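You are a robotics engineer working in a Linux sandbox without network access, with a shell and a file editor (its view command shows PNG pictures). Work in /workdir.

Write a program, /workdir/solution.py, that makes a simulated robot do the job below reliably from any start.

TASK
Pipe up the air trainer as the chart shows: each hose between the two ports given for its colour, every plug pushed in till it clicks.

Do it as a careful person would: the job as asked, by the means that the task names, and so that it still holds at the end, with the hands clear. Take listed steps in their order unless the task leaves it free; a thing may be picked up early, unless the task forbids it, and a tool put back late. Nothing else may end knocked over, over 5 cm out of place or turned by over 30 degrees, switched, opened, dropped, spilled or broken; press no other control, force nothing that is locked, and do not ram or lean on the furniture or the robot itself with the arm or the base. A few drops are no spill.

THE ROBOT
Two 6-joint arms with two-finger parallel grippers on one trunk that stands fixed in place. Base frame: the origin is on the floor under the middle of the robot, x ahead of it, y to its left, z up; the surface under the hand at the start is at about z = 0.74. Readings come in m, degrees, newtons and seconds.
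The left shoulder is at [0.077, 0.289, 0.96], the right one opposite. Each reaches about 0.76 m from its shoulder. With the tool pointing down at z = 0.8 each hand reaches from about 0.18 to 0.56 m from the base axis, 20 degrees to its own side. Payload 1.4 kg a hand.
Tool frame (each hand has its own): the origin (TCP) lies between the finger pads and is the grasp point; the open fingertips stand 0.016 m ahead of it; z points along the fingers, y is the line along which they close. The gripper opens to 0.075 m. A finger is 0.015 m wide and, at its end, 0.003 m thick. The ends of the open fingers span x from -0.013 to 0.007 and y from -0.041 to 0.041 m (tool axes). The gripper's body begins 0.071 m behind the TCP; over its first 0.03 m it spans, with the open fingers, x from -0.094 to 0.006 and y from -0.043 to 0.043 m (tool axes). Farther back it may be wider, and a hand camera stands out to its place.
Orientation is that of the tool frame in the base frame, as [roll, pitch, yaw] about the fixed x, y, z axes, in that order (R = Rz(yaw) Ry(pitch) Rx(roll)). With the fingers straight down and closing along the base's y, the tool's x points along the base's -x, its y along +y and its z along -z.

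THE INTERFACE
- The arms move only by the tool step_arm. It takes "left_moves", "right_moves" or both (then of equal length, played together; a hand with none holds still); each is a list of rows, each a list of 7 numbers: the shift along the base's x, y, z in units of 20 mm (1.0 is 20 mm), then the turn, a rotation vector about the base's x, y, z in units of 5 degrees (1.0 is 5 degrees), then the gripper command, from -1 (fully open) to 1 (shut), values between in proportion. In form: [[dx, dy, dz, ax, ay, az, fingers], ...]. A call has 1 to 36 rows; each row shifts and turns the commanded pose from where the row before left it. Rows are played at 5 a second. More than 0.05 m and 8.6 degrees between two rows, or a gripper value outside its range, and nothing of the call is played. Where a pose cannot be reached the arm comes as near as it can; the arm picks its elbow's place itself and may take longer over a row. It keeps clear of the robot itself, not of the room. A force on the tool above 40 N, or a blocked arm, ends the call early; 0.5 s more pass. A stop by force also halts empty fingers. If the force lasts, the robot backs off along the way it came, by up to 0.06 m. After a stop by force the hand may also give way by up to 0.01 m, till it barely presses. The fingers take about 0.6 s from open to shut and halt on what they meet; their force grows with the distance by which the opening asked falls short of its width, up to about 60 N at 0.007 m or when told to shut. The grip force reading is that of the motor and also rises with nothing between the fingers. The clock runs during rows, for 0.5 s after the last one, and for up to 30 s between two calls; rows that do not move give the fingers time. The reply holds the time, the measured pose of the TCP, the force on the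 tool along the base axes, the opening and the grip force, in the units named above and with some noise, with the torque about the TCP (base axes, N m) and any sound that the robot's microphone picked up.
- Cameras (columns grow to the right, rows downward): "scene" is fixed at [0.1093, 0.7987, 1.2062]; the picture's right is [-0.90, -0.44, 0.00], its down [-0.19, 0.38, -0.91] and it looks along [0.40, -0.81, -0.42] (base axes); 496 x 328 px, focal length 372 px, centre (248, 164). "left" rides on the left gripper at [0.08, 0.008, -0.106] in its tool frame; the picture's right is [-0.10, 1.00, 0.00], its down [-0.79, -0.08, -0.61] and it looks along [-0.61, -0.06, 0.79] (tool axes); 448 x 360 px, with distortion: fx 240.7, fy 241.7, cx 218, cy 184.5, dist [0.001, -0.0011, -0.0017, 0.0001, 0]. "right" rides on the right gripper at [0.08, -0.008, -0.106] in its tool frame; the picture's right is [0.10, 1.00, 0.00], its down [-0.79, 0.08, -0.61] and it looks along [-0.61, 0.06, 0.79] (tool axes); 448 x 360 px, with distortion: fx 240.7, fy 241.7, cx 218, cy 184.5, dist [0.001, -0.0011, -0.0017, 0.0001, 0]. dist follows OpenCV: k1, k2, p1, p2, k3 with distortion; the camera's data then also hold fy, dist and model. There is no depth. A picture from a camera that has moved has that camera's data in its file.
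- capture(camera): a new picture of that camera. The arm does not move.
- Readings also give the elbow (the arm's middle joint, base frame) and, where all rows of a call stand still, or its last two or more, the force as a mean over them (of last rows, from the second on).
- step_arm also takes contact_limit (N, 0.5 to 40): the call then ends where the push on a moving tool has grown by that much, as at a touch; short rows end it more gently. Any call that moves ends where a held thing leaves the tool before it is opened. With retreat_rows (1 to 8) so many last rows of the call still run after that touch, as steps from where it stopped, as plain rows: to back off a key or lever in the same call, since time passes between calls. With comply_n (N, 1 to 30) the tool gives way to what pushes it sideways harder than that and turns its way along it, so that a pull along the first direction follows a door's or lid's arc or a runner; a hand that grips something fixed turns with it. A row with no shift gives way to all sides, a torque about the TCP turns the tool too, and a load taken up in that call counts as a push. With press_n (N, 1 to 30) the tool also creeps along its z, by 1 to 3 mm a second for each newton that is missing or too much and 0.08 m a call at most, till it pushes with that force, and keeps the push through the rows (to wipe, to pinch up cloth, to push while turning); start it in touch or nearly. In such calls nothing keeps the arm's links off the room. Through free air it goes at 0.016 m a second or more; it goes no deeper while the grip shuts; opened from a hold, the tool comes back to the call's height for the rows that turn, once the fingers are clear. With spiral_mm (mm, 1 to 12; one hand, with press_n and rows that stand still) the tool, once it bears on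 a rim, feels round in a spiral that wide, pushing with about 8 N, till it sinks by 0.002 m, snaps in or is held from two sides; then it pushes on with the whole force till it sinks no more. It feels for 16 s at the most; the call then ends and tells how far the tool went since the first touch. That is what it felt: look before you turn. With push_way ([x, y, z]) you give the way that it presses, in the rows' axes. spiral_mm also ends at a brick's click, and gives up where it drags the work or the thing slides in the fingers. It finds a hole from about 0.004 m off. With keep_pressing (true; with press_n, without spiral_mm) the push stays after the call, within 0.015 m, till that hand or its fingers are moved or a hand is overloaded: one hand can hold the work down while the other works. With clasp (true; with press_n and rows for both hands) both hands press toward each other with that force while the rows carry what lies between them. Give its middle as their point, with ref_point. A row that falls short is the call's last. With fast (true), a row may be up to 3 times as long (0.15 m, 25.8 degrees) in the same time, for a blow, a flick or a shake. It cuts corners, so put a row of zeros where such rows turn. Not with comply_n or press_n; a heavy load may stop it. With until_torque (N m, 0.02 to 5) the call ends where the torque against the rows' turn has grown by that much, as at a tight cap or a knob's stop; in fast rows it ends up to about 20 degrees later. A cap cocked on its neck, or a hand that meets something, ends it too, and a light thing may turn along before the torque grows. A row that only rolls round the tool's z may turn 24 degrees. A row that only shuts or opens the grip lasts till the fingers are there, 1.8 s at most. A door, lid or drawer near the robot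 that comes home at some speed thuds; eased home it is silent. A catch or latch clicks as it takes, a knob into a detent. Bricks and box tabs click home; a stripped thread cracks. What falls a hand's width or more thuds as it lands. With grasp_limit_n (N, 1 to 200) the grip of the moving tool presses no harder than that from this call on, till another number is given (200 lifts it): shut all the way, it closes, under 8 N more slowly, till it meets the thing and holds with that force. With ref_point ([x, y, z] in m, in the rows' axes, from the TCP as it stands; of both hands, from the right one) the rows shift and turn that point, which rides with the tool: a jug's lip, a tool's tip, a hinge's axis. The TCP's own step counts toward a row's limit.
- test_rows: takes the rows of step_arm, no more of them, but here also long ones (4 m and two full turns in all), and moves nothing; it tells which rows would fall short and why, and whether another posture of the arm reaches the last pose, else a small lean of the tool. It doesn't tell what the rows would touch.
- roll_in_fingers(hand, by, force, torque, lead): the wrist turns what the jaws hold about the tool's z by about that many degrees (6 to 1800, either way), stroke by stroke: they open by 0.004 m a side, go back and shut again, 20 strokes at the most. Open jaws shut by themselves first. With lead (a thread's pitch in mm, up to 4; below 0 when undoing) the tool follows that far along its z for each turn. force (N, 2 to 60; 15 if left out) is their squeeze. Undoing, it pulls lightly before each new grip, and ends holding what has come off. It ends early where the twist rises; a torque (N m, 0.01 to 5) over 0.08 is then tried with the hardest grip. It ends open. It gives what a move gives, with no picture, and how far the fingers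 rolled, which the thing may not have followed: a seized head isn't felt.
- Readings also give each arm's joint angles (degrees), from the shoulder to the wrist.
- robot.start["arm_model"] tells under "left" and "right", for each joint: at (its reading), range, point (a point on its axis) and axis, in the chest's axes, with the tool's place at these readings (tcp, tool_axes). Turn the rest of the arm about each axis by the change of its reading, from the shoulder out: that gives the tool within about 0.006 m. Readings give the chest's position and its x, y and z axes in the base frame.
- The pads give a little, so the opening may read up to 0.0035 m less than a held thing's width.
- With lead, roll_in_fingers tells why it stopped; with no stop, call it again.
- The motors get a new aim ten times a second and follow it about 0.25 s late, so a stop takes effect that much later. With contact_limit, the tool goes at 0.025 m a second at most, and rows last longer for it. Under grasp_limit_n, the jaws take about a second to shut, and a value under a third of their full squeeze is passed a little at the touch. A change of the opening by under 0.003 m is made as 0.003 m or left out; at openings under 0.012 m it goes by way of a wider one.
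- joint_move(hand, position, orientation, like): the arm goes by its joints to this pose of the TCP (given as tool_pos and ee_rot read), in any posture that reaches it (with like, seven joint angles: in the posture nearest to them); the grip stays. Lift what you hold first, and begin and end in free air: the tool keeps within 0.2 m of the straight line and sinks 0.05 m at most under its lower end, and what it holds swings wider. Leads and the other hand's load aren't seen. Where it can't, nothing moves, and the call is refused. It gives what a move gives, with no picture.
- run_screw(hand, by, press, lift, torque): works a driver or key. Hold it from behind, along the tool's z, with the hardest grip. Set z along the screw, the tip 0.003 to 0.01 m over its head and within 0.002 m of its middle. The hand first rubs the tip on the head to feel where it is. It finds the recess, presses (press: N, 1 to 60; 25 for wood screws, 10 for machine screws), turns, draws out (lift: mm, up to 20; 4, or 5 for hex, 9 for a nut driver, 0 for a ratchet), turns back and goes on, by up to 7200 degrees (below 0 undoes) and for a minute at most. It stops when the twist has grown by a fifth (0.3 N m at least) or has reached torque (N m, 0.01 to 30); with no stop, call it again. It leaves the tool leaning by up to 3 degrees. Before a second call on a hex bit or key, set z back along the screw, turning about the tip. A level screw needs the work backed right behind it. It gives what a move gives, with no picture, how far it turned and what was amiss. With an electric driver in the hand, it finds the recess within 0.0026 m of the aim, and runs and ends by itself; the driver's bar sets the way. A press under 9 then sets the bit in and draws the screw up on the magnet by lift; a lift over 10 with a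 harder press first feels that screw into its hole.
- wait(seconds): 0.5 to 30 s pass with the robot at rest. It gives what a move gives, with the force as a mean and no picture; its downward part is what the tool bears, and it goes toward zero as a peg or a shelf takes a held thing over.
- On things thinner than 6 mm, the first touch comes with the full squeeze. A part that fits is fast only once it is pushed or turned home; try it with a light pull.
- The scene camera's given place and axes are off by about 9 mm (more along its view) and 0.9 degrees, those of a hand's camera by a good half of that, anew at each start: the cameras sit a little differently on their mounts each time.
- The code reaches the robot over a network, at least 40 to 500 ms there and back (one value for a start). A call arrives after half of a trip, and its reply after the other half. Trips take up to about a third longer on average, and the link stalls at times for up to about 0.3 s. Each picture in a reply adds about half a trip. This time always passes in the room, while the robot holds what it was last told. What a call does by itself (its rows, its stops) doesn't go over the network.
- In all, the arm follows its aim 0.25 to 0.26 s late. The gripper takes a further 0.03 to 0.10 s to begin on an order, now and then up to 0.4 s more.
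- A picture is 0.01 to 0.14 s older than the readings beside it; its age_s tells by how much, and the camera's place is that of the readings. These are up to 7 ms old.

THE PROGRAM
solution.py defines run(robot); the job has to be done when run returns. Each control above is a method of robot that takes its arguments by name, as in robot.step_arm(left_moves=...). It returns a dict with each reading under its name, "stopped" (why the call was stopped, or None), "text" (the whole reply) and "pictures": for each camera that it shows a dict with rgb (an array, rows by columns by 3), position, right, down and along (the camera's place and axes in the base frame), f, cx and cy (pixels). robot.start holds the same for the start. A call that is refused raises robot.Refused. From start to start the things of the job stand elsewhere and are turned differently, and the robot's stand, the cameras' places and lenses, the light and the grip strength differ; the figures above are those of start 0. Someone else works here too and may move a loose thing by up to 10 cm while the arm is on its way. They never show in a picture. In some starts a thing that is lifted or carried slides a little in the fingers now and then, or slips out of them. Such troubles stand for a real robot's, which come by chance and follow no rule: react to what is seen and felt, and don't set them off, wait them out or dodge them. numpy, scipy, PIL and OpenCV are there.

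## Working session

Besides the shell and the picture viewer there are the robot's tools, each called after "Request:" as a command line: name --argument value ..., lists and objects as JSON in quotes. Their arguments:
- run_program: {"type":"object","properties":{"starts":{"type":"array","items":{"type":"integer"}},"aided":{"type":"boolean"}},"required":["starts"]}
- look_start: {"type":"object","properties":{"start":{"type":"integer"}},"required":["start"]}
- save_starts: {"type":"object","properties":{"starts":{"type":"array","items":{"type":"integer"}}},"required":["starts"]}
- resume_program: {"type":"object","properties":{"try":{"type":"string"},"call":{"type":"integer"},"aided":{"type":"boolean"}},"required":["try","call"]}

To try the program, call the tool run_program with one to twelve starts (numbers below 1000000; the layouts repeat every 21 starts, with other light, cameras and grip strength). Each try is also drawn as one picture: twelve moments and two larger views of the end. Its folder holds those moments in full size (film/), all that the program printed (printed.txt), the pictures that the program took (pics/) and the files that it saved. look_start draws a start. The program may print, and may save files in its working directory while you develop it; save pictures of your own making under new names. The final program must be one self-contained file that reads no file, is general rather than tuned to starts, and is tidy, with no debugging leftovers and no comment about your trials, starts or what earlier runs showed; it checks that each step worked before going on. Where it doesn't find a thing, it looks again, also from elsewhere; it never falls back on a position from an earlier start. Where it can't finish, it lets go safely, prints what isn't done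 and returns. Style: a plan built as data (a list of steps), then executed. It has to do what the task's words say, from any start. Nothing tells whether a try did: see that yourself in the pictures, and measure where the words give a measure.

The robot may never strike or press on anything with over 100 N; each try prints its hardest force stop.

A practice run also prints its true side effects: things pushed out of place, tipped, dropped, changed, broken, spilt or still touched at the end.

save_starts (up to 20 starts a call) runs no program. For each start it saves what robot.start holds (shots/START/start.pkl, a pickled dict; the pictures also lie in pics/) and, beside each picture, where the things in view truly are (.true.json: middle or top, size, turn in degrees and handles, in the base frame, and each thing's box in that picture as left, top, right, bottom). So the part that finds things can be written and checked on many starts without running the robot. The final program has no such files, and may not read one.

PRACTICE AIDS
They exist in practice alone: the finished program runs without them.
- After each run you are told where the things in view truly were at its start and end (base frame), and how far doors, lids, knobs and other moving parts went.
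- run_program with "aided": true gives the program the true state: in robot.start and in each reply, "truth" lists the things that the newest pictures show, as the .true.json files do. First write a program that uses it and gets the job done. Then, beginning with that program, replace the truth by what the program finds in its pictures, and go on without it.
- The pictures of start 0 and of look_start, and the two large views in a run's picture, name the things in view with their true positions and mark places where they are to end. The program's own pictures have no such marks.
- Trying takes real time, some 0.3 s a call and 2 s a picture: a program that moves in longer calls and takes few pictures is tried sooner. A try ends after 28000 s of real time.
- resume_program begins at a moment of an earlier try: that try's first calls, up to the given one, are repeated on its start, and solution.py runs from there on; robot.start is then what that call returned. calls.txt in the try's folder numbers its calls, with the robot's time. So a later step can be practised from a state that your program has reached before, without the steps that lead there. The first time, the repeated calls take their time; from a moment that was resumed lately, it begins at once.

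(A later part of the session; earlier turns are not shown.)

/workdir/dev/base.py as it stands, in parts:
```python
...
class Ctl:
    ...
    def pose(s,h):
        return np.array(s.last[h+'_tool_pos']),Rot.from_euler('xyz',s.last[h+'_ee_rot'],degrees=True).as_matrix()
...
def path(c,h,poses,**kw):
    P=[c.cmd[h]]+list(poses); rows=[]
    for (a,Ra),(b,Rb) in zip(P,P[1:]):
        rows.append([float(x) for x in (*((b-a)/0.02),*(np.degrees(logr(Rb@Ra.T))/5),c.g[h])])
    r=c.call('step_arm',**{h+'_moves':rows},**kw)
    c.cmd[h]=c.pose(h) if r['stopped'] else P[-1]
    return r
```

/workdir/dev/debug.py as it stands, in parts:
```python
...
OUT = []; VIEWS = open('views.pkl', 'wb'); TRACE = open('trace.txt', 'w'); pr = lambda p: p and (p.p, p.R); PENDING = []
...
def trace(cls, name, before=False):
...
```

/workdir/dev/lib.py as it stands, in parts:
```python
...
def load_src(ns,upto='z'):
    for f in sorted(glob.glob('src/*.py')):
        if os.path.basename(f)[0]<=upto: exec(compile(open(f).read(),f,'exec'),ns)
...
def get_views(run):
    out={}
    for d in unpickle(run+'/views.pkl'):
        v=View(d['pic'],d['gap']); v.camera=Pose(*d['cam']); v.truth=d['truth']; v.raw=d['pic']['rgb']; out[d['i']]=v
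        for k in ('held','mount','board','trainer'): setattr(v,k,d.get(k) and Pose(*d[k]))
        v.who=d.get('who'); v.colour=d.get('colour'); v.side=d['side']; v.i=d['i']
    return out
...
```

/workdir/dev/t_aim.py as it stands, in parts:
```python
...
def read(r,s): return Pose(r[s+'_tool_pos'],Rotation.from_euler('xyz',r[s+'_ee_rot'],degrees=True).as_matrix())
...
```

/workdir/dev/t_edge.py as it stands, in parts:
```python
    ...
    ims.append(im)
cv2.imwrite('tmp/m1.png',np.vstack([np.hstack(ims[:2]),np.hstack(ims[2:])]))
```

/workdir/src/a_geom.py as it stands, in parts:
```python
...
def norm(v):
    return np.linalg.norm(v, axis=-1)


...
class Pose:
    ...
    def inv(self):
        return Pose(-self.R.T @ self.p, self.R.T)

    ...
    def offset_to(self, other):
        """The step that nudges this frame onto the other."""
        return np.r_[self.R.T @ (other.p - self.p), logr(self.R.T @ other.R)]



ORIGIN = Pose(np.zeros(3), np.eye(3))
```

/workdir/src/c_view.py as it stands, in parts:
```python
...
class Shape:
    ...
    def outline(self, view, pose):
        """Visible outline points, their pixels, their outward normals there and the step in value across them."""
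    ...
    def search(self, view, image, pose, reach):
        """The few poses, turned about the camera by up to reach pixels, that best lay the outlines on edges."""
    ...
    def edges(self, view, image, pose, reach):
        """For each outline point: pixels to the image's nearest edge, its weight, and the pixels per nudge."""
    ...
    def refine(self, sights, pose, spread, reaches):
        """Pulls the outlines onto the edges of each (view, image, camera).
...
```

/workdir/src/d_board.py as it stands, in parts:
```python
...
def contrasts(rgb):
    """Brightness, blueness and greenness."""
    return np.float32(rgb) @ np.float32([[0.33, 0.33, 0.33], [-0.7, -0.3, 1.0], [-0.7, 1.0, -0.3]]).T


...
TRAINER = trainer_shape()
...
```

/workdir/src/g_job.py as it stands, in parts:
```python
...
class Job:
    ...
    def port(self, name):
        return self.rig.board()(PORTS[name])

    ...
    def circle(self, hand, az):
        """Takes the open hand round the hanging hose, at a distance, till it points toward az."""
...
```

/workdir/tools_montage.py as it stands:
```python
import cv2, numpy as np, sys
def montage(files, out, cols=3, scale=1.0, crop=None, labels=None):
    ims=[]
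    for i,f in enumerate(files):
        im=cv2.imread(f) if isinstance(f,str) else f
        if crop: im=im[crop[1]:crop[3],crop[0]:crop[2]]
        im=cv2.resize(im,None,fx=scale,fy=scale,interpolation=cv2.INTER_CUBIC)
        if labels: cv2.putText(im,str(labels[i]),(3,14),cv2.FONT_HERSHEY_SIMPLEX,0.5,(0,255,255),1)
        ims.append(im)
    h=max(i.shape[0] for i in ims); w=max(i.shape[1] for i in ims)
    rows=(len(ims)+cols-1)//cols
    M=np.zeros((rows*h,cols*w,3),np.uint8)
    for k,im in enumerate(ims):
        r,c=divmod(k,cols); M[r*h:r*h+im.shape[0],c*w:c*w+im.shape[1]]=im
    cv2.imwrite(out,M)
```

```bash
cd /workdir && cat > dev/sinks.py <<'E'
import sys,glob,re,numpy as np
P={"supply A": (45, 170), "supply B": (-45, 170), "button IN": (-55, 85), "button OUT": (-55, -5),"cylinder IN": (-55, -85), "main valve PILOT": (50, 20), "main valve IN": (50, -35),"main valve OUT": (50, -90)}
for f in sorted(sum((glob.glob('/workdir/runs/%s*/trace.txt'%a) for a in sys.argv[1:]),[])):
    run=f.split('/')[-2]; seq=[]
    for l in open(f):
        m=re.search(r'< approach \[(\w+) (.*?)\] = (\S+)',l)
        if m: side,port,az=m.group(1),m.group(2),np.radians(float(m.group(3))); fw=np.array([np.cos(az),np.sin(az)]); sw=np.array([-fw[1],fw[0]])
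        m=re.search(r'< tip_offset .*? = (\[.*?\])',l)
        if m and re.search(side[0].upper()+r'\((\S+) (\S+) (\S+)',l):
            t=np.array(eval(m.group(1))); T=np.array([[float(x) for x in g] for g in re.findall(r'<(\S+) (\S+) (\S+) t',l)])
            if not len(T): continue
            ports=np.array([[530+P[port][0],y+P[port][1]] for y in (-50,0,50,100)])
            b=np.array([float(x) for x in re.search(side[0].upper()+r'\((\S+) (\S+) (\S+)',l).groups()])
            k=np.linalg.norm(T-b,axis=1).argmin(); tr=T[k]; d=tr[:2]-ports; d=d[np.linalg.norm(d,axis=1).argmin()]
            tilt=(re.findall(r'<\S+ \S+ \S+ t(\d+)',l)+['0'])[k]
            seq.append('%4.1f,%4.1f,%4.1f(%2.0f,%2.0f,%2.0f t%s)'%(t[:2]@fw,t[:2]@sw,t[2],d@fw,d@sw,tr[2]-827,tilt))
        if '< feel_in' in l: seq=seq[-1:]
        if '< sink' in l: print(run,'%4s %s %-6s %s'%(l.split()[0],side[0],port[-6:],'T' if 'True' in l else 'F'),' '.join(seq))
E
python3 dev/sinks.py 021 022 026 > tmp/sinks.txt; wc -l tmp/sinks.txt; grep " F " tmp/sinks.txt | cut -c1-300; echo; grep " T " tmp/sinks.txt | awk 'NF>14' | cut -c1-300 | head -40
```

```text
191 tmp/sinks.txt
021_start24  108 l  PILOT F  1.5, 0.6,-3.5( 1,-1,-4 t2)  1.6, 0.8,-2.2( 1, 1,-2 t2)  1.3, 0.7,-5.8( 2, 1,-6 t5) -1.0, 0.5,-6.0( 2, 1,-6 t5) -0.9, 3.5, 0.9(-1, 3, 1 t4) -1.0, 5.7, 1.5(-2, 7, 1 t5) -1.2, 1.8, 4.8(-3, 1, 5 t5)
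022_start1287  613 l pply B F -8.6,-3.7,-8.8(-12,-4,-9 t3) -9.4,-4.1,-9.3(-13,-5,-10 t1) -10.0, 3.1,-9.3(-14, 3,-10 t1) -8.8,-10.2,-9.4(-13,-11,-10 t1)
026_start1075  462 l der IN F  1.1, 0.5,-3.0( 0, 0,-3 t0) -0.8, 0.1,-0.3(-3, 0, 0 t3) -19.9, 2.4,-8.6(-18, 1,-9 t4) -20.8, 9.4,-10.1(-19, 9,-10 t5) -21.3,-10.7,-7.5(-20,-11,-7 t5)
026_start2101  423 r ve OUT F -9.9, 3.1,-8.2(-9, 3,-9 t3) -15.0, 4.4,-9.2(-16, 5,-10 t0) -18.6, 7.1,-9.3(-19, 8,-10 t1) -19.1,-2.5,-9.4(-19,-2,-10 t1)
026_start220  443 r ve OUT F  4.8, 8.2,-9.4( 8, 8,-10 t1)  6.1, 7.9,-9.6( 8, 8,-10 t1)  8.2, 8.3,-9.6(10, 9,-10 t2) 11.2, 1.3,-9.7(12, 1,-10 t2)
026_start220  618 l der IN F  1.4, 0.1,-2.9( 1, 1,-4 t2)  1.1,35.3, 3.3(32,-5, 3 t2) -10.9,82.2,-1.6(21,42,-2 t3) -34.2,147.2,-21.3(24,67,-22 t6) -32.0,155.8,-18.3(26,75,-19 t7) -33.8,134.6,-23.2(24,54,-24 t7)
026_start43  367 r ve OUT F  0.3,-0.5,-3.8(-1, 1,-4 t1) -0.1,-0.6,-4.0(-1, 1,-4 t3) -9.4, 1.8, 0.4(-8, 3, 0 t2) -35.8, 7.7,-16.7(-35, 9,-17 t3) -39.4,18.5,-20.6(-40,19,-21 t3) -35.2,-3.0,-11.8( 7,26,-12 t4)
026_start434  479 l der IN F -0.1,-0.1,-2.9( 0, 0,-3 t0) -4.4,-0.4,-0.8(-4,-1,-1 t7) -10.3,-0.3,-0.1(-8,-1, 0 t2) -34.9, 1.2,-16.1(-36, 1,-16 t7) -36.6, 7.3,-18.7(-7,-33,-18 t7) -36.4,-12.7,-17.0(-36,-13,-17 t7)
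026_start434  517 l der IN F -3.1,-0.0,-4.2(-2,-0,-3 t5) -6.9,-0.4,-2.1(-6,-1,-1 t11) -9.5,-0.6,-0.9(-7,-1, 0 t7) -29.0,-0.3,-12.0(-29,-0,-10 t13) -29.6,-0.0,-12.0(-30, 0,-10 t13) -33.4,-13.9,-17.0(-33,-14,-16 t12)
026_start49  222 r lve IN F -7.0, 4.6,-10.1(-11, 4,-10 t2) -6.7, 4.4,-9.9(-11, 5,-10 t1) -7.1, 5.5,-9.8(-12, 7,-10 t2) -7.8,-0.6,-9.9(-13,-0,-10 t1)
026_start6313  560 r ton IN F -0.5,-0.3,-3.1( 0, 0,-3 t0) -1.7,-0.4,-0.7(-2,-1,-1 t3) -18.0,-2.4,-7.5(-15,-2,-8 t4) -23.2,-3.0,-9.7(-25,-3,-10 t5) -23.7, 1.6,-9.8(-26, 2,-10 t5) -22.6,-6.6,-9.7(-24,-7,-10 t6)
026_start6313  628 r ton IN F -8.9,-1.0,-8.2(-11,-1,-10 t17) -12.0,-1.7,-7.9(-16,-2,-10 t14) -18.5,-2.4,-8.3(-20,-2,-11 t18) -27.0, 5.4,-16.3(-28, 5,-18 t21) -28.7,-6.6,-19.4(-29,-7,-22 t21)
026_start6313  698 r ton IN F -2.7, 3.8,-7.8(-5, 4,-10 t18) -4.9, 3.3,-7.7(-9, 3,-10 t14) -8.5, 2.7,-8.3(-11, 3,-11 t17) -9.8, 5.5,-8.2(-12, 6,-11 t17) -8.8,-0.3,-8.2(-11,-1,-11 t18)
026_start6313  727 r ton IN F -10.1,-0.5,-8.2(-13, 0,-11 t17) -12.6,-1.0,-7.8(-18,-1,-10 t14) -16.8,-1.7,-8.3(-19,-1,-11 t18) -23.9, 2.0,-15.1(-25, 3,-17 t20) -27.2,-4.4,-19.6(-28,-5,-22 t21)

021_start12   91 l  PILOT T  0.2, 0.5,-4.0(-1,-1,-4 t2)  0.2, 0.5,-7.1(-1,-1,-7 t2)  0.2, 0.5,-9.1( 1,-1,-9 t3)  0.2, 0.3,-9.2( 1, 0,-9 t3) -0.3, 0.6,-9.0( 1,-1,-9 t3)
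021_start12  126 r on OUT T -3.1,-0.4,-3.3(-1,-0,-3 t4) -2.7,-0.4,-6.8(-2, 1,-6 t5) -2.8,-0.4,-9.8( 0, 0,-9 t1) -3.1,-0.4,-9.7(-1, 1,-9 t2) -2.9,-0.5,-9.9(-1,-1,-10 t1)
021_start12  246 r lve IN T  1.6,-0.4,-3.8( 1, 1,-5 t3)  0.0,-1.2,-9.3( 0, 0,-10 t1)  0.1,-1.3,-9.4(-0, 1,-10 t2) -0.4,-1.2,-9.6( 0,-1,-10 t2)
021_start12  283 l pply A T  0.0, 0.4,-3.7( 1,-1,-4 t2) -0.1, 0.4,-8.0( 1,-1,-9 t2) -0.2, 0.4,-7.9( 1, 1,-9 t2) -0.4, 0.6,-8.0( 1,-1,-9 t3)
021_start12  372 r ve OUT T  1.2,-0.6,-3.4( 0, 1,-4 t3)  0.6,-0.6,-8.3( 1, 1,-9 t2)  0.5,-0.8,-8.3( 1, 1,-9 t2)  0.7,-0.5,-8.4( 1,-1,-9 t3)
021_start12  409 l der IN T  0.0, 0.3,-3.3( 0, 0,-4 t1) -0.0, 0.4,-8.6( 1,-1,-9 t1)  0.1, 0.3,-8.8( 0, 0,-9 t0)  0.2, 0.5,-8.8( 1,-1,-9 t3)
021_start12  503 r ton IN T  1.7,-0.3,-3.2( 1, 0,-4 t2)  1.6,-0.3,-7.1( 1, 0,-8 t3) -0.1,-0.2,-7.4( 1, 0,-9 t3)  1.3,-0.5,-9.6(-1,-0,-11 t3)  1.5,-0.4,-9.6(-1,-0,-11 t3)  1.7,-0.2,-9.6(-1,-1,-11 t3)
021_start12  535 l pply B T -2.2, 0.4,-3.8(-1, 1,-4 t2) -2.2, 0.3,-8.2(-1,-1,-9 t2) -2.2, 0.4,-8.3(-1, 1,-9 t3) -2.2, 0.4,-8.5(-1,-1,-9 t3)
021_start15  113 l  PILOT T -0.4, 0.6,-4.3(-1,-1,-4 t2) -0.4, 0.7,-8.9( 1,-1,-9 t2) -0.4, 0.6,-8.9( 1, 1,-9 t2) -0.3, 0.9,-7.5( 0,-1,-7 t4)
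021_start15  147 r on OUT T -1.1,-0.1,-4.4( 0, 0,-4 t0) -1.2,-0.0,-8.4( 0, 0,-8 t1) -1.3,-0.0,-8.4(-1, 1,-8 t1) -1.3, 0.0,-8.4(-1,-1,-8 t2)
021_start15  252 r lve IN T  1.0,-0.1,-2.9( 2, 1,-5 t4)  0.9,-0.2,-6.5( 1,-0,-8 t3) -0.8,-0.2,-6.7( 1,-0,-8 t3) -0.2,-0.5,-8.6(-1, 0,-10 t3)  0.4,-0.5,-8.7(-1, 0,-10 t3)  0.1,-0.4,-8.6(-1,-1,-10 t3)
021_start15  293 l pply A T -0.2, 0.5,-3.8( 1,-1,-4 t2) -0.0, 0.8,-8.9( 0, 0,-10 t1) -0.0, 0.6,-9.0( 1, 1,-10 t2) -0.0, 0.8,-9.2( 1,-1,-10 t2)
021_start15  386 r ve OUT T -3.3,-0.6,-3.9(-1, 0,-4 t4) -3.0,-0.8,-8.4(-1, 0,-8 t4) -3.1,-1.1,-8.3(-1, 0,-8 t5) -3.0,-0.7,-8.3(-2,-1,-8 t4)
021_start15  424 l der IN T -0.2, 0.6,-4.2( 0, 0,-4 t1)  1.5, 0.7,-9.5( 1, 1,-10 t2)  1.5, 0.6,-9.5( 1, 1,-10 t2)  1.7, 1.0,-9.6( 1,-1,-10 t2)
021_start15  518 r ton IN T  0.9,-0.1,-3.1( 0, 0,-4 t0)  0.9, 0.0,-8.5( 0, 0,-9 t1)  0.9, 0.0,-8.6( 1, 1,-9 t2)  0.9, 0.0,-8.7( 0, 0,-9 t1)
021_start15  556 l pply B T -1.5, 0.6,-3.3(-1,-1,-4 t1) -1.4, 0.6,-8.4( 0, 0,-9 t1) -1.4, 0.5,-8.6(-1, 1,-9 t2) -1.5, 0.7,-8.6(-1,-1,-9 t2)
021_start22  103 l  PILOT T -2.3, 0.2,-3.0( 0, 0,-4 t1) -2.8, 0.5,-5.7( 0, 0,-6 t1) -2.3, 0.6,-7.6( 1, 0,-8 t4) -4.2, 0.6,-7.7( 1, 0,-8 t4) -4.0, 0.9,-9.2(-1,-0,-10 t4) -3.9, 0.9,-9.2(-1,-0,-10 t4) -3.3, 0.8,-9.4(-1,-1,-10 t4)
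021_start22  138 r on OUT T -3.1,-0.3,-3.9(-1,-0,-3 t2) -3.2,-0.3,-6.1(-1,-0,-6 t2) -3.2,-0.3,-8.6( 1,-1,-8 t2) -3.2,-0.3,-8.6( 1, 1,-8 t2) -3.3,-0.2,-8.6( 1,-1,-8 t3)
021_start22  239 r lve IN T -0.4,-0.1,-4.2( 1, 1,-5 t1) -1.1,-0.4,-8.3( 0, 0,-9 t0) -0.8,-0.5,-8.5(-1, 1,-9 t1) -0.7,-0.3,-8.4( 1,-1,-9 t2)
021_start22  281 l pply A T  0.9, 0.3,-3.3(-1,-1,-3 t3)  0.8, 0.4,-6.9(-1,-1,-7 t3)  0.7, 0.4,-8.9( 1,-1,-9 t1)  0.7, 0.4,-8.9( 1, 1,-9 t2)  0.5, 0.6,-8.8(-0,-1,-9 t3)
021_start22  371 r ve OUT T -1.2,-0.4,-4.3(-1, 0,-5 t2) -1.1,-0.5,-8.8(-1,-1,-9 t3) -1.0,-0.7,-8.9(-1, 0,-9 t3) -0.9,-0.3,-8.9(-1,-1,-9 t3)
021_start22  408 l der IN T -1.3, 0.4,-4.1( 0, 0,-4 t1) -1.4, 0.4,-7.4( 0, 0,-7 t0) -1.8, 0.4,-8.0( 1,-0,-8 t4) -1.9, 0.4,-8.0( 1, 1,-8 t4) -1.9, 0.4,-7.9( 1,-0,-8 t4)
021_start22  505 r ton IN T  0.0,-0.1,-3.9( 1, 0,-5 t2) -0.1,-0.2,-7.6( 1,-1,-8 t2) -1.6,-0.2,-7.6( 1, 0,-8 t3) -0.4,-0.2,-8.6(-1,-0,-9 t4) -0.4,-0.2,-8.6(-1,-0,-9 t3) -0.1,-0.0,-8.6(-1,-0,-9 t4)
021_start22  549 l pply B T -4.4, 0.4,-4.4( 0, 0,-5 t0) -4.8, 0.6,-7.4(-1,-1,-8 t2) -4.6, 0.5,-8.2( 0, 0,-9 t2) -4.7, 0.5,-8.2( 1, 1,-9 t2) -4.8, 0.6,-8.1( 1,-1,-9 t3)
021_start24  156 l  PILOT T -0.7, 0.6,-3.7(-1,-1,-4 t2) -0.8, 0.6,-4.0(-1,-0,-4 t2) -0.7, 0.6,-9.4( 1, 1,-9 t1) -1.0, 0.5,-9.3( 1, 1,-9 t2) -0.7, 0.6,-9.5( 0, 0,-9 t1)
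021_start24  193 r on OUT T -1.0,-0.2,-4.4( 0, 0,-4 t1) -1.0,-0.2,-8.4(-1, 1,-8 t2) -0.8,-0.4,-8.4(-1, 1,-8 t3) -1.0,-0.2,-8.3(-1,-1,-8 t2)
021_start24  289 r lve IN T -3.1,-0.4,-3.8( 0, 0,-4 t1) -3.2,-0.5,-8.8( 0, 0,-9 t1) -3.2,-0.6,-9.0(-0, 1,-9 t2) -3.1,-0.3,-8.7(-1,-1,-9 t3)
021_start24  326 l pply A T  1.7, 0.5,-4.5( 1,-1,-5 t2)  1.8, 0.6,-8.5( 1, 1,-9 t1)  1.5, 0.5,-8.4( 1, 1,-9 t2)  1.8, 0.6,-8.6( 0, 0,-9 t1)
021_start24  425 r ve OUT T -2.0,-0.5,-3.7(-1, 1,-4 t3) -1.7,-0.4,-8.8(-1,-1,-9 t2) -1.7,-0.5,-8.8(-1, 1,-9 t3) -1.7,-0.2,-8.9(-1,-1,-9 t3)
021_start24  464 l der IN T  0.5, 0.3,-3.0( 1, 1,-3 t2)  0.3, 0.2,-9.0( 1, 1,-9 t2)  0.4, 0.1,-9.1( 1, 1,-9 t3)  0.3, 0.2,-9.2( 0, 0,-10 t2)
021_start24  559 r ton IN T -0.7,-0.2,-3.6( 0, 0,-4 t1) -0.6,-0.1,-8.2( 0, 0,-9 t1) -0.7,-0.2,-8.2( 0, 0,-9 t1) -0.6,-0.1,-8.3(-1,-1,-9 t2)
021_start24  601 l pply B T  1.1, 0.4,-3.5( 1,-0,-4 t2)  0.8, 0.5,-7.1( 1, 1,-8 t2) -0.4, 0.5,-7.5( 1,-0,-8 t4)  0.2, 0.6,-8.0(-1, 0,-9 t4)  0.3, 0.4,-7.9(-1, 0,-9 t4)  0.4, 0.6,-7.8(-1, 0,-9 t4)
022_start1181   92 l  PILOT T  1.0, 0.3,-3.8( 0, 0,-4 t1)  1.0, 0.3,-7.9( 0, 0,-8 t1)  0.5, 0.3,-8.9( 1, 0,-9 t3)  0.5, 0.2,-9.0( 1, 0,-9 t3)  0.6, 0.6,-9.0( 1,-1,-9 t3)
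022_start1181  129 r on OUT T -1.5,-0.3,-2.8( 0, 0,-3 t1) -1.4,-0.4,-8.4( 0, 0,-8 t1) -1.3,-0.3,-8.5(-1, 1,-8 t2) -1.4,-0.3,-8.6(-1,-1,-8 t2)
022_start1181  228 r lve IN T -0.5,-0.3,-4.1( 0, 0,-4 t0) -0.4,-0.3,-9.3( 0, 0,-10 t1) -0.3,-0.3,-9.5( 0, 0,-10 t1) -0.5,-0.3,-9.6(-0,-1,-10 t3)
022_start1181  273 l pply A T -0.8, 0.3,-3.5( 1,-1,-4 t2) -0.9, 0.3,-5.8( 1,-1,-6 t1) -1.0, 0.3,-6.0( 1,-0,-7 t4) -0.6, 0.4,-8.7(-1, 0,-9 t4) -0.6, 0.4,-8.7(-1, 0,-9 t3) -0.5, 0.6,-8.6(-1,-1,-9 t4)
022_start1181  356 r ve OUT T -1.3,-0.4,-4.5(-1,-1,-4 t1) -1.5,-0.6,-9.5(-1,-1,-10 t2) -0.6,-0.5,-9.8(-1, 1,-10 t2) -1.4,-0.4,-9.7(-0,-1,-10 t3)
022_start1181  399 l der IN T  0.5, 0.2,-5.2( 0, 0,-5 t0)  0.2, 0.2,-7.7( 0, 0,-7 t1)  0.1, 0.3,-8.4( 1,-0,-8 t3) -0.0, 0.2,-8.3( 1, 1,-8 t3) -0.2, 0.2,-8.1( 1,-1,-8 t4)
022_start1181  487 r ton IN T -1.5,-0.3,-2.8( 0, 0,-3 t1) -1.4,-0.3,-8.6( 0, 0,-9 t1) -1.4,-0.3,-8.7(-0, 1,-9 t2) -1.4,-0.3,-8.9( 0, 0,-9 t1)
022_start1181  527 l pply B T  0.7, 0.2,-4.3(-1,-1,-4 t2)  0.8, 0.3,-8.1(-1,-1,-8 t2)  0.7, 0.2,-8.0(-1, 1,-8 t2)  0.7, 0.4,-7.9(-1,-1,-8 t3)
```

```bash
cd /workdir && cat dev/j.py; awk '$1>=449 && $1<=462' runs/026_start1075/trace.txt | grep -v sight | cut -c1-200; python3 dev/j.py 026_start1075 448-458 left;  awk '$1>=464 && $1<=479' runs/026_start434/trace.txt | grep -v sight | cut -c1-200; python3 dev/j.py 026_start434 464-476 left
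```

```text
import pickle,sys,glob,numpy as np
d=sorted(glob.glob('/workdir/runs/%s*'%sys.argv[1]))[-1]
log=pickle.load(open(d+'/log.pkl','rb'))
a,b=map(int,sys.argv[2].split('-')); s=sys.argv[3]
for i in range(a,b+1):
    n,kw,r=log[i]
    if n=='capture': continue
    m=np.array(kw.get(s+'_moves',[[0]*7]))
    print(i,n,len(m),'d',(m[:,:3].sum(0)*20).round(0),(m[:,3:6].sum(0)*5).round(0),'p',(np.array(r[s+'_tool_pos'])*1e3).round(0),r[s+'_ee_rot'],'q',r[s+'_joint angles'],'F',r[s+'_contact_force'],'t',r['t'])
    if len(sys.argv)>4: print('    ',r['text'].split('\n')[0:3])
449 726s < tip_offset [left cylinder IN] = [1.2, 2.2, 0.0] L(477 -83 827 t1 a54 g13.2) <580 -90 813 t1> <475 -83 827 t0>
451 730s < tip_offset [left cylinder IN] = [1.2, -0.2, -3.0] L(477 -86 824 t1 a54 g13.2) <580 -90 813 t1> <475 -85 824 t0>
451 730s < feel_in [left cylinder IN] = True L(477 -86 824 t1 a54 g13.2) <580 -90 813 t1> <475 -85 824 t0>
452 733s      push [466.9, -77.7, 830.4] F [7.4, -5.6, 1.6] <580 -90 813 t1> <474 -84 823 t2>
453 734s      push [466.9, -78.9, 837.9] F [6.0, -2.9, -3.1] <580 -90 813 t1> <473 -83 827 t3>
453 734s < push [left] = None L(474 -84 827 t3 a54 g13.2) <580 -90 813 t1> <473 -83 827 t3>
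454 734s < tip_offset [left cylinder IN] = [-0.6, 0.6, -0.3] L(475 -84 827 t3 a54 g13.2) <580 -90 813 t1> <473 -83 827 t3>
455 738s      push [466.2, -76.4, 834.0] F [0.3, 0.2, 12.2] <580 -90 813 t0> <472 -83 827 t2>
456 739s      push [458.5, -69.3, 831.5] F [3.1, -3.3, -2.3] <580 -90 813 t0> <461 -73 819 t4>
456 739s < push [left] = None L(464 -73 819 t4 a54 g13.2) <580 -90 813 t0> <461 -73 819 t4>
457 739s < tip_offset [left cylinder IN] = [-14.7, 13.6, -8.6] L(464 -73 819 t4 a54 g13.2) <580 -90 813 t0> <461 -73 818 t4>
459 741s < tip_offset [left cylinder IN] = [-11.3, 19.8, -10.1] L(467 -67 817 t5 a54 g13.2) <580 -90 813 t0> <465 -66 817 t5>
461 743s < tip_offset [left cylinder IN] = [-23.5, 3.9, -7.5] L(455 -83 819 t5 a54 g13.2) <580 -90 813 t0> <452 -82 820 t5>
462 744s < sink [left cylinder IN] = False L(462 -74 819 t5 a54 g13.2) <580 -90 813 t0> <458 -75 819 t5>
448 step_arm 15 d [-1.  1. -8.] [ 1.  1. -0.] p [481. -68. 820.] [178.0, 48.8, 142.9] q [42.7, 42.8, 0.0, 95.0, -6.3, 96.3, 3.8] F [-1.8, 1.2, 6.6] t 725.8
450 step_arm 15 d [-2. -2.  0.] [ 0. -0. -0.] p [480. -71. 818.] [178.0, 49.0, 143.0] q [43.1, 43.4, 0.0, 94.8, -6.8, 96.6, 4.0] F [1.8, -1.0, 0.1] t 730.1
452 step_arm 8 d [-36.  30. -35.] [ 7.  8. -0.] p [477. -68. 813.] [178.4, 49.6, 143.5] q [43.1, 43.0, 0.0, 97.3, -9.6, 96.6, 4.3] F [7.4, -5.6, 1.6] t 733.1
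453 step_arm 3 d [ 27. -23.  33.] [-7. -8.  0.] p [477. -70. 820.] [179.1, 51.2, 144.2] q [43.2, 42.0, 0.0, 98.4, -11.4, 96.6, 4.6] F [6.0, -2.9, -3.1] t 734.4
455 step_arm 10 d [-26.  20. -26.] [ 9. 11. -0.] p [474. -67. 818.] [177.5, 45.1, 142.8] q [43.2, 43.3, 0.0, 92.3, -0.4, 96.7, 4.3] F [0.3, 0.2, 12.2] t 737.9
456 step_arm 3 d [ 24. -19.  31.] [-6. -8.  0.] p [466. -60. 816.] [178.0, 44.1, 143.3] q [43.1, 41.9, 0.0, 94.7, -0.4, 96.5, 4.6] F [3.1, -3.3, -2.3] t 739.1
458 step_arm 2 d [6. 8. 0.] [0. 0. 0.] p [471. -52. 814.] [178.7, 43.5, 144.3] q [41.9, 41.9, 0.0, 94.8, 0.0, 95.6, 4.5] F [4.0, -5.9, -3.2] t 741.0
465 671s < tip_offset [left cylinder IN] = [-0.1, 0.0, -2.9] L(478 -86 823 t0 a66 g13.2) <475 -85 824 t0> <580 -90 812 t0>
465 671s < feel_in [left cylinder IN] = True L(478 -86 823 t0 a66 g13.2) <475 -85 824 t0> <580 -90 812 t0>
466 674s      push [466.8, -79.3, 830.3] F [8.1, -6.4, 4.2] <474 -84 824 t2> <580 -90 812 t0>
467 675s      push [465.2, -79.5, 837.7] F [7.5, -4.0, -2.5] <471 -83 826 t7> <580 -90 812 t0>
467 675s < push [left] = None L(472 -85 826 t2 a66 g12.9) <471 -83 826 t7> <580 -90 812 t0>
468 675s < tip_offset [left cylinder IN] = [-3.8, 2.3, -0.8] L(474 -83 825 t2 a66 g12.9) <471 -83 826 t7> <580 -90 812 t0>
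469 678s      push [466.4, -78.5, 833.7] F [6.6, -5.9, 6.3] <473 -84 826 t2> <580 -90 812 t0>
470 679s      push [464.6, -76.8, 838.8] F [5.9, -5.2, -0.9] <468 -81 827 t2> <580 -90 812 t0>
470 679s < push [left] = None L(471 -81 826 t3 a66 g12.9) <468 -81 827 t2> <580 -90 812 t0>
471 679s < tip_offset [left cylinder IN] = [-8.5, 5.8, -0.1] L(471 -81 826 t3 a66 g12.9) <468 -81 827 t2> <580 -90 812 t0>
472 682s      push [449.4, -65.4, 823.1] F [-3.4, 4.6, 12.5] <456 -71 817 t6> <580 -90 812 t0>
473 683s      push [442.2, -59.4, 822.1] F [0.9, 0.4, 1.4] <447 -63 811 t7> <580 -90 812 t0>
473 683s < push [left] = None L(449 -65 810 t3 a66 g12.9) <447 -63 811 t7> <580 -90 812 t0>
474 683s < tip_offset [left cylinder IN] = [-27.5, 21.5, -16.1] L(450 -64 810 t3 a66 g12.9) <447 -63 811 t7> <580 -90 812 t0>
476 685s < tip_offset [left cylinder IN] = [-25.3, 27.4, -18.7] L(453 -58 808 t2 a66 g12.9) <450 -58 809 t7> <580 -90 812 t0>
478 686s < tip_offset [left cylinder IN] = [-36.9, 11.1, -17.0] L(440 -75 809 t3 a66 g12.9) <438 -74 810 t7> <580 -90 812 t0>
479 688s < sink [left cylinder IN] = False L(447 -65 808 t2 a66 g12.9) <444 -65 809 t7> <580 -90 812 t0>
464 step_arm 15 d [ 3.  0. -1.] [-0.  0.  0.] p [476. -79. 827.] [-175.3, 63.6, 150.0] q [44.3, 41.7, 0.0, 108.9, -33.9, 98.1, 6.4] F [-1.7, 2.2, 0.2] t 670.9
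466 step_arm 9 d [-35.  29. -48.] [ 9.  9. -1.] p [471. -77. 822.] [-176.1, 63.1, 149.5] q [44.6, 41.7, 0.0, 110.0, -34.5, 98.7, 6.4] F [8.1, -6.4, 4.2] t 673.7
467 step_arm 3 d [ 25. -25.  46.] [-9. -9.  1.] p [470. -77. 829.] [-174.2, 65.3, 151.4] q [44.7, 40.9, 0.0, 111.9, -37.9, 98.8, 6.7] F [7.5, -4.0, -2.5] t 674.9
469 step_arm 11 d [-29.  24. -40.] [11. 12. -0.] p [469. -77. 826.] [-177.7, 59.6, 148.3] q [44.8, 40.6, 0.0, 107.2, -27.0, 98.9, 6.6] F [6.6, -5.9, 6.3] t 678.2
470 step_arm 3 d [ 26. -24.  44.] [-9. -9.  1.] p [467. -75. 830.] [-176.3, 60.5, 149.5] q [44.7, 39.4, 0.0, 108.8, -28.5, 98.7, 7.0] F [5.9, -5.2, -0.9] t 679.4
472 step_arm 9 d [-34.  31. -51.] [ 5.  3. -1.] p [453. -64. 814.] [-176.8, 64.1, 148.9] q [45.3, 40.1, 0.0, 117.1, -41.0, 99.6, 6.2] F [-3.4, 4.6, 12.5] t 682.2
473 step_arm 3 d [ 18. -18.  39.] [-10. -10.   0.] p [446. -58. 813.] [-174.9, 66.1, 150.7] q [45.4, 39.9, 0.0, 121.0, -46.7, 99.6, 6.5] F [0.9, 0.4, 1.4] t 683.4
475 step_arm 2 d [6. 8. 0.] [0. 0. 0.] p [450. -51. 811.] [-174.9, 65.6, 150.8] q [44.1, 39.9, 0.0, 121.3, -46.7, 98.5, 6.2] F [1.6, -1.0, -0.6] t 685.0
```

```bash
cd /workdir && awk '$1>=365 && $1<=412' runs/026_start220/trace.txt | cut -c1-220 | head -70; python3 - <<'E'
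exec(open('/workdir/dev/lib.py').read()); load_src(globals())
V=get_views('runs/026_start220'); print([(i,V[i].who[5:9]) for i in V if 380<i<680])
E
```

```text
367 536s < at_rest [right yellow] =  L(368 32 1090 t3 a66 g12.9) <363 29 1091 t2> <384 9 887 t17>
369 539s   sight right 0.84 747 ok [0.9, -2.4, 0.6] [ 0.1  0.5 -0.2] left [0.2, -0.4, -0.1] [-0.1 -0.  -0. ]
374 544s < at_rest [right yellow] =  L(368 31 1090 t3 a66 g12.9) <363 29 1090 t2> <384 9 887 t17>
374 544s   hose [386.0, -3.9, 1004.3] [14.0, -8.0, 0.0]
374 544s < side_grasp [right] = [P(388 17 862 az-94 el17) P(382 -0 895 az58 el69)] L(368 31 1090 t3 a66 g12.9) <363 29 1090 t2> <384 9 887 t17>
377 547s   sight right 0.84 481 ok [-1.6, 1.0, -0.5] [ 0.1  0.  -0. ] left [-0.1, 0.1, -0.0] [0. 0. 0.]
379 549s < at_rest [right yellow] =  L(368 32 1090 t3 a66 g12.9) <363 29 1090 t2> <384 9 887 t17>
382 553s < close_on [right yellow] = None L(368 32 1090 t3 a66 g12.9) R(387 9 884 t17 a54 g13.8) <363 29 1090 t2> <386 9 886 t18>
383 553s < take_hanging  = None L(368 32 1090 t3 a66 g12.9) R(387 8 886 t17 a54 g13.8) <363 29 1090 t2> <386 9 886 t18>
383 553s < hand_over  = None L(368 32 1090 t3 a66 g12.9) R(387 8 886 t17 a54 g13.8) <363 29 1090 t2> <386 9 886 t18>
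383 553s > plug_in yellow main valve OUT
383 553s < approach [right main valve OUT] = 60 L(368 32 1090 t3 a66 g12.9) R(387 8 886 t17 a54 g13.8) <363 29 1090 t2> <386 9 886 t18>
383 553s < standby [left yellow] = P(428 -73 909 az-25 el66) L(368 32 1090 t3 a66 g12.9) R(387 8 886 t17 a54 g13.8) <363 29 1090 t2> <386 9 886 t18>
385 558s   sight right 0.64 490 ok [1.6, 1.5, 0.5] [ 0.1 -0.5  0. ] left [0.1, 0.1, -0.1] [ 0. -0. -0.]
386 560s < line_up [right yellow] = None L(432 -75 897 t1 a66 g12.9) R(580 -95 834 t0 a54 g13.8) <427 -78 895 t2> <578 -93 833 t1>
389 563s < line_up [right yellow] = None L(432 -75 897 t1 a66 g12.9) R(581 -95 829 t0 a54 g13.8) <427 -78 895 t2> <579 -93 828 t1>
390 563s < tip_offset [right main valve OUT] = [-1.6, -3.6, 2.2] L(432 -75 897 t1 a66 g12.9) R(581 -95 829 t0 a54 g13.8) <427 -78 895 t2> <579 -93 828 t1>
392 567s < tip_offset [right main valve OUT] = [0.0, -0.9, 0.3] L(432 -75 897 t1 a66 g12.9) R(583 -92 827 t1 a54 g13.8) <427 -77 894 t2> <582 -93 827 t2>
394 571s < tip_offset [right main valve OUT] = [1.9, 1.2, 0.4] L(432 -75 896 t1 a66 g12.9) R(584 -90 827 t1 a54 g13.8) <427 -77 894 t2> <584 -91 827 t2>
396 575s < tip_offset [right main valve OUT] = [2.8, 2.1, 0.1] L(432 -75 896 t1 a66 g12.9) R(585 -89 827 t2 a54 g13.8) <427 -77 894 t2> <585 -90 827 t2>
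398 579s < tip_offset [right main valve OUT] = [3.9, 4.5, 0.1] L(432 -75 896 t1 a66 g12.9) R(586 -87 827 t2 a54 g13.8) <427 -77 894 t2> <586 -87 827 t3>
398 579s < feel_in [right main valve OUT] = False L(432 -75 896 t1 a66 g12.9) R(586 -87 827 t2 a54 g13.8) <427 -77 894 t2> <586 -87 827 t3>
399 579s < tip_offset [right main valve OUT] = [3.9, 4.5, 0.1] L(432 -75 896 t1 a66 g12.9) R(586 -87 827 t2 a54 g13.8) <427 -77 894 t2> <586 -87 827 t3>
399 579s < pull_out [right main valve OUT] = None L(432 -75 896 t1 a66 g12.9) R(586 -87 827 t2 a54 g13.8) <427 -77 894 t2> <586 -87 827 t3>
403 584s < line_up [right yellow] = None L(432 -75 896 t1 a66 g12.9) R(577 -100 834 t1 a54 g13.8) <427 -77 893 t2> <575 -98 832 t1>
404 584s   sight right 0.61 489 ok [0.9, -1.1, 0.3] [0.  0.1 0.2] left [0.1, -0.2, 0.4] [0.  0.  0.1]
407 588s < line_up [right yellow] = None L(432 -75 896 t1 a66 g12.9) R(579 -99 831 t1 a54 g13.8) <427 -77 893 t2> <579 -99 832 t1>
408 588s   sight right 0.61 487 ok [-1.2, 0.7, -0.1] [-0.  -0.  -0.2] left [-0.2, 0.1, -0.5] [-0. -0. -0.]
408 588s < tip_offset [right main valve OUT] = [-2.4, -11.2, 4.9] L(432 -75 896 t1 a66 g12.9) R(580 -100 832 t1 a54 g13.8) <427 -77 893 t2> <579 -99 832 t1>
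410 592s   sight right 0.63 522 ok [-0.3, -0.1, -0.9] [0.  0.  0.1] left [-0.2, 0.1, -0.5] [ 0. -0.  0.]
410 592s < tip_offset [right main valve OUT] = [-12.1, -14.0, -8.9] L(432 -75 896 t1 a66 g12.9) R(571 -103 818 t1 a54 g13.8) <427 -77 893 t2> <570 -101 818 t1>
410 592s < feel_in [right main valve OUT] = False L(432 -75 896 t1 a66 g12.9) R(571 -103 818 t1 a54 g13.8) <427 -77 893 t2> <570 -101 818 t1>
411 592s   sight right 0.63 518 ok [-0.1, -0.1, -0.2] [ 0. -0. -0.] left [0.0, -0.0, -0.2] [-0. -0. -0.]
411 592s < tip_offset [right main valve OUT] = [-11.4, -13.8, -8.5] L(432 -75 896 t1 a66 g12.9) R(571 -103 818 t1 a54 g13.8) <427 -77 893 t2> <570 -101 818 t0>
412 595s      push [570.8, -108.5, 830.3] F [2.6, 0.2, 0.0] <427 -77 893 t2> <573 -100 821 t1>
[(383, 'hang'), (385, 'line'), (387, 'line'), (390, 'tip_'), (392, 'tip_'), (394, 'tip_'), (396, 'tip_'), (398, 'tip_'), (399, 'tip_'), (401, 'line'), (404, 'line'), (408, 'tip_'), (410, 'tip_'), (411, 'tip_'), (414, 'tip_'), (417, 'tip_'), (419, 'line'), (423, 'line'), (427, 'tip_'), (429, 'tip_'), (431, 'tip_'), (433, 'tip_'), (435, 'tip_'), (438, 'tip_'), (440, 'tip_'), (442, 'tip_'), (444, 'tip_'), (447, 'tip_'), (449, 'line'), (452, 'line'), (456, 'tip_'), (458, 'tip_'), (460, 'tip_'), (462, 'tip_'), (464, 'tip_'), (465, 'tip_'), (469, 'line'), (472, 'line'), (475, 'tip_'), (477, 'tip_'), (479, 'tip_'), (481, 'tip_'), (483, 'tip_'), (484, 'tip_'), (486, 'line'), (490, 'line'), (494, 'tip_'), (496, 'tip_'), (498, 'tip_'), (500, 'tip_'), (502, 'tip_'), (503, 'tip_'), (505, 'line'), (509, 'line'), (512, 'tip_'), (514, 'tip_'), (517, 'tip_'), (519, 'tip_'), (521, 'tip_'), (527, 'stra'), (548, 'stra'), (555, 'stra'), (576, 'stra'), (590, 'line'), (593, 'line'), (596, 'tip_'), (598, 'tip_'), (600, 'tip_'), (602, 'tip_'),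 (604, 'tip_'), (607, 'tip_'), (610, 'tip_'), (613, 'tip_'), (615, 'tip_'), (617, 'tip_'), (619, 'tip_'), (622, 'tip_'), (625, 'tip_'), (628, 'tip_'), (631, 'tip_'), (633, 'line'), (638, 'stra'), (644, 'stra'), (649, 'tip_'), (652, 'tip_'), (655, 'tip_'), (658, 'tip_'), (661, 'tip_'), (664, 'tip_'), (667, 'tip_'), (673, 'take'), (675, 'st<g'), (677, 'take'), (679, 'st<g')]
```

```bash
cd /workdir && cat > dev/t_fit.py <<'E'
exec(open('/workdir/dev/lib.py').read()); load_src(globals())
run=sorted(glob.glob('runs/'+sys.argv[1]+'*'))[-1]; V=get_views(run); ims=[]
for i in map(int,sys.argv[2].split(',')):
    v=V[i]; image = cv2.GaussianBlur(contrasts(v.rgb), (0, 0), 0.6); guess=v.camera.inv()*v.board
    fits=[TRAINER.refine([(v, image, ORIGIN)], pose, [0.03] * 3 + [0.08] * 3, (8, 6, 4, 3, 2, 2)) for pose in TRAINER.search(v, image, guess, 36)]
    print(i,[(round(f.share,2),f.count) for f in fits])
    f=max(fits,key=lambda f:f.share*f.count**.5); z=2
    im=cv2.resize(np.ascontiguousarray(v.raw[...,::-1]),None,fx=z,fy=z,interpolation=cv2.INTER_CUBIC)
    _,uv,_,_=TRAINER.outline(v,f.pose); e=TRAINER.edges(v,image,f.pose,2)
    for q,r in zip(uv,e): cv2.circle(im,tuple(int(round((c+.5)*z-.5)) for c in q),1,(0,255,0) if abs(r[0])<1 and r[1]>.3 else (0,0,255),-1)
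    cv2.putText(im,'%d'%i,(4,14),0,0.5,(0,255,255),1); ims.append(im)
cv2.imwrite('tmp/m1.png',np.hstack(ims))
E
python3 dev/t_fit.py 026_start220 392,404
```

```text
392 [(np.float64(0.57), 430), (np.float64(0.57), 429), (np.float64(0.53), 398)]
404 [(np.float64(0.61), 488), (np.float64(0.55), 441), (np.float64(0.61), 484)]
```

View /workdir/tmp/m1.png

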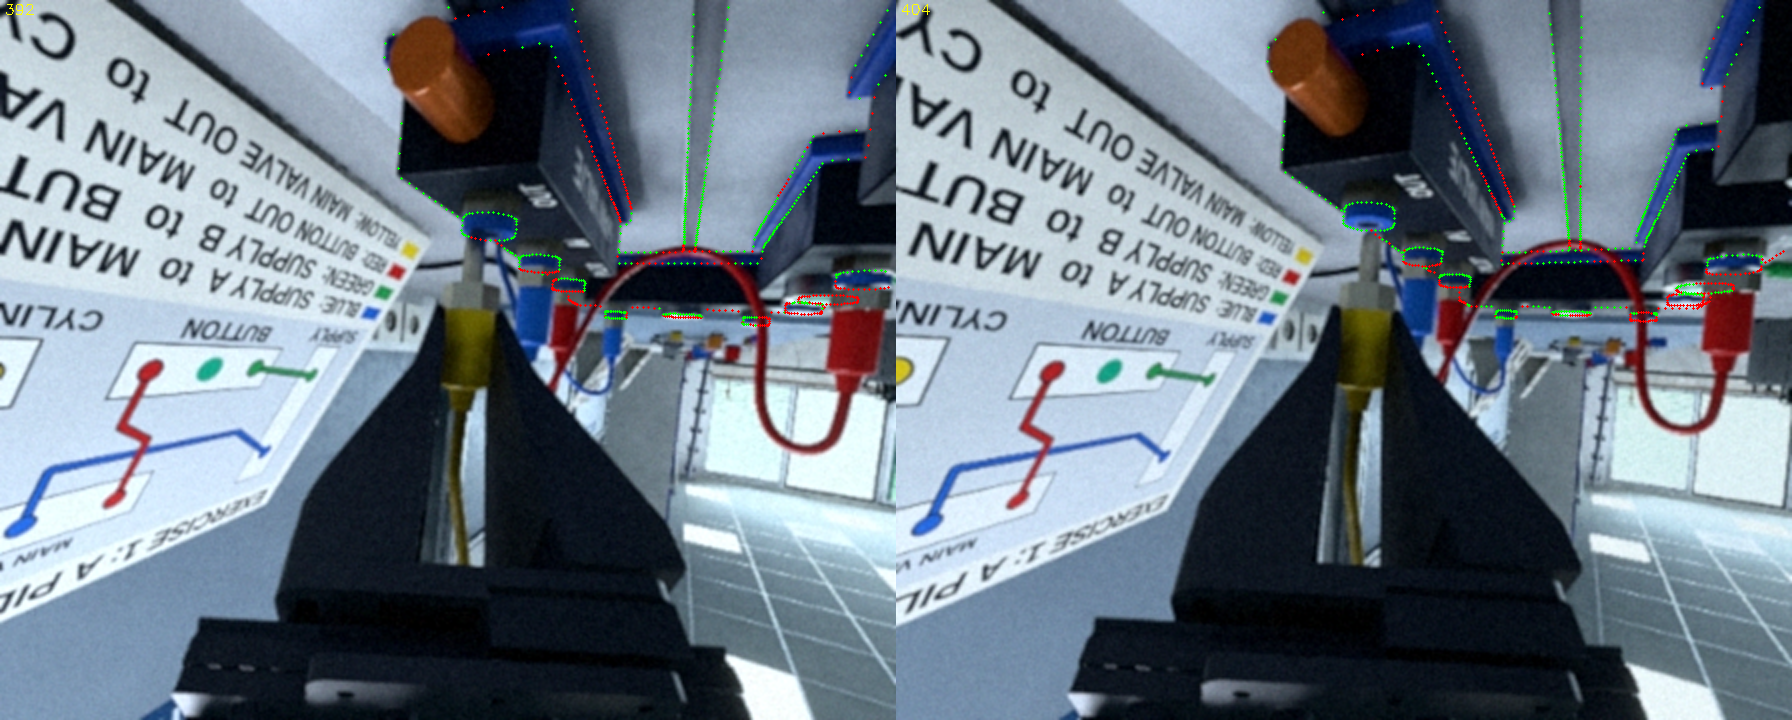

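```bash
cd /workdir && cat > dev/t_share.py <<'E'
exec(open('/workdir/dev/lib.py').read()); load_src(globals())
import collections
for run in sorted(glob.glob('runs/'+sys.argv[1]+'*')):
    if not os.path.exists(run+'/views.pkl'): continue
    V=get_views(run); C=collections.Counter(); out=[]
    for i,v in V.items():
        if not v.who.startswith('look'): continue
        w=v.who[5:]; C[w,v.trainer is None]+=1
        if v.trainer is None and w in('tip_offset','line_up','straddle'):
            image = cv2.GaussianBlur(contrasts(v.rgb), (0, 0), 0.6); guess=v.camera.inv()*v.board
            fits=[TRAINER.refine([(v, image, ORIGIN)], pose, [0.03] * 3 + [0.08] * 3, (8, 6, 4, 3, 2, 2)) for pose in TRAINER.search(v, image, guess, 36)]
            if not fits: out.append('%d:none'%i); continue
            f=max(fits,key=lambda f:f.share*f.count**.5); d=(f.pose.inv()).offset_to(guess.inv())
            out.append('%d:%.2f/%d(%.0fmm %.1f)'%(i,f.share,f.count,norm(d[:3])*1e3,np.degrees(norm(d[3:]))))
    print(run,{w:'%d/%d'%(C[w,True],C[w,True]+C[w,False]) for w,_ in C}); print('    ',' '.join(out))
E
time python3 dev/t_share.py 026 | cut -c1-1200
```

```text
runs/026_start1075 {'look': '4/11', 'take_hanging': '0/24', 'line_up': '0/20', 'tip_offset': '0/82', 'straddle': '0/8'}
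     
runs/026_start113 {'look': '5/11', 'take_hanging': '1/24', 'line_up': '0/16', 'tip_offset': '0/67', 'straddle': '0/8'}
     
runs/026_start2101 {'look': '4/10', 'take_hanging': '4/24', 'line_up': '0/20', 'tip_offset': '0/80', 'straddle': '0/10'}
     
runs/026_start220 {'look': '5/12', 'take_hanging': '0/20', 'line_up': '3/25', 'tip_offset': '30/96', 'straddle': '0/10'}
     387:0.60/469(0mm 0.1) 390:0.58/452(1mm 0.2) 392:0.57/430(2mm 0.3) 394:0.56/417(3mm 0.3) 396:0.57/417(3mm 0.3) 398:0.60/432(3mm 0.3) 399:0.59/426(3mm 0.3) 401:0.60/444(2mm 0.2) 417:0.60/448(1mm 0.1) 419:0.58/431(1mm 0.1) 427:0.58/432(2mm 0.2) 429:0.58/427(1mm 0.3) 431:0.58/425(1mm 0.3) 433:0.59/430(1mm 0.3) 447:0.60/396(1mm 0.2) 458:0.58/441(2mm 0.1) 460:0.57/428(2mm 0.2) 462:0.57/424(2mm 0.3) 464:0.58/423(2mm 0.2) 465:0.58/426(2mm 0.3) 477:0.56/423(2mm 0.3) 479:0.56/414(3mm 0.3) 481:0.58/423(2mm 0.3) 483:0.59/430(3mm 0.3) 484:0.58/419(3mm 0.3) 496:0.59/461(2mm 0.3) 498:0.57/439(2mm 0.4) 500:0.57/437(3mm 0.4) 502:0.56/421(3mm 0.3) 503:0.56/423(3mm 0.3) 514:0.57/434(1mm 0.1) 622:0.58/124(4mm 1.0) 667:0.30/206(22mm 10.2)
runs/026_start3157 {'look': '4/10', 'take_hanging': '2/24', 'line_up': '0/16', 'tip_offset': '0/66', 'straddle': '0/8'}
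     
runs/026_start43 {'look': '3/10', 'take_hanging': '4/24', 'line_up': '0/20', 'tip_offset': '0/81', 'straddle': '0/9'}
     
runs/026_start434 {'look': '5/13', 'take_hanging': '0/24', 'line_up': '0/20', 'tip_offset': '0/91', 'straddle': '0/8'}
     
runs/026_start45 {'look': '2/9', 'take_hanging': '0/12', 'line_up': '0/12', 'tip_offset': '0/45', 'straddle': '0/8'}
     
runs/026_start49 {'look': '4/10', 'take_hanging': '2/27', 'line_up': '0/22', 'tip_offset': '0/77', 'straddle': '0/9'}
     
runs/026_start5259 {'look': '3/10', 'take_hanging': '0/33', 'line_up': '0/12', 'tip_offset': '0/49', 'straddle': '0/6'}
     
runs/026_start6313 {'look': '7/22', 'take_hanging': '0/32', 'line_up': '0/34', 'tip_offset': '0/137', 'straddle': '0/9'}
     
runs/026_start647 {'look': '4/10', 'take_hanging': '0/24', 'line_up': '0/16', 'tip_offset': '0/60', 'straddle': '0/9'}
     
real	0m57.542s
user	0m55.529s
sys	0m1.598s
```

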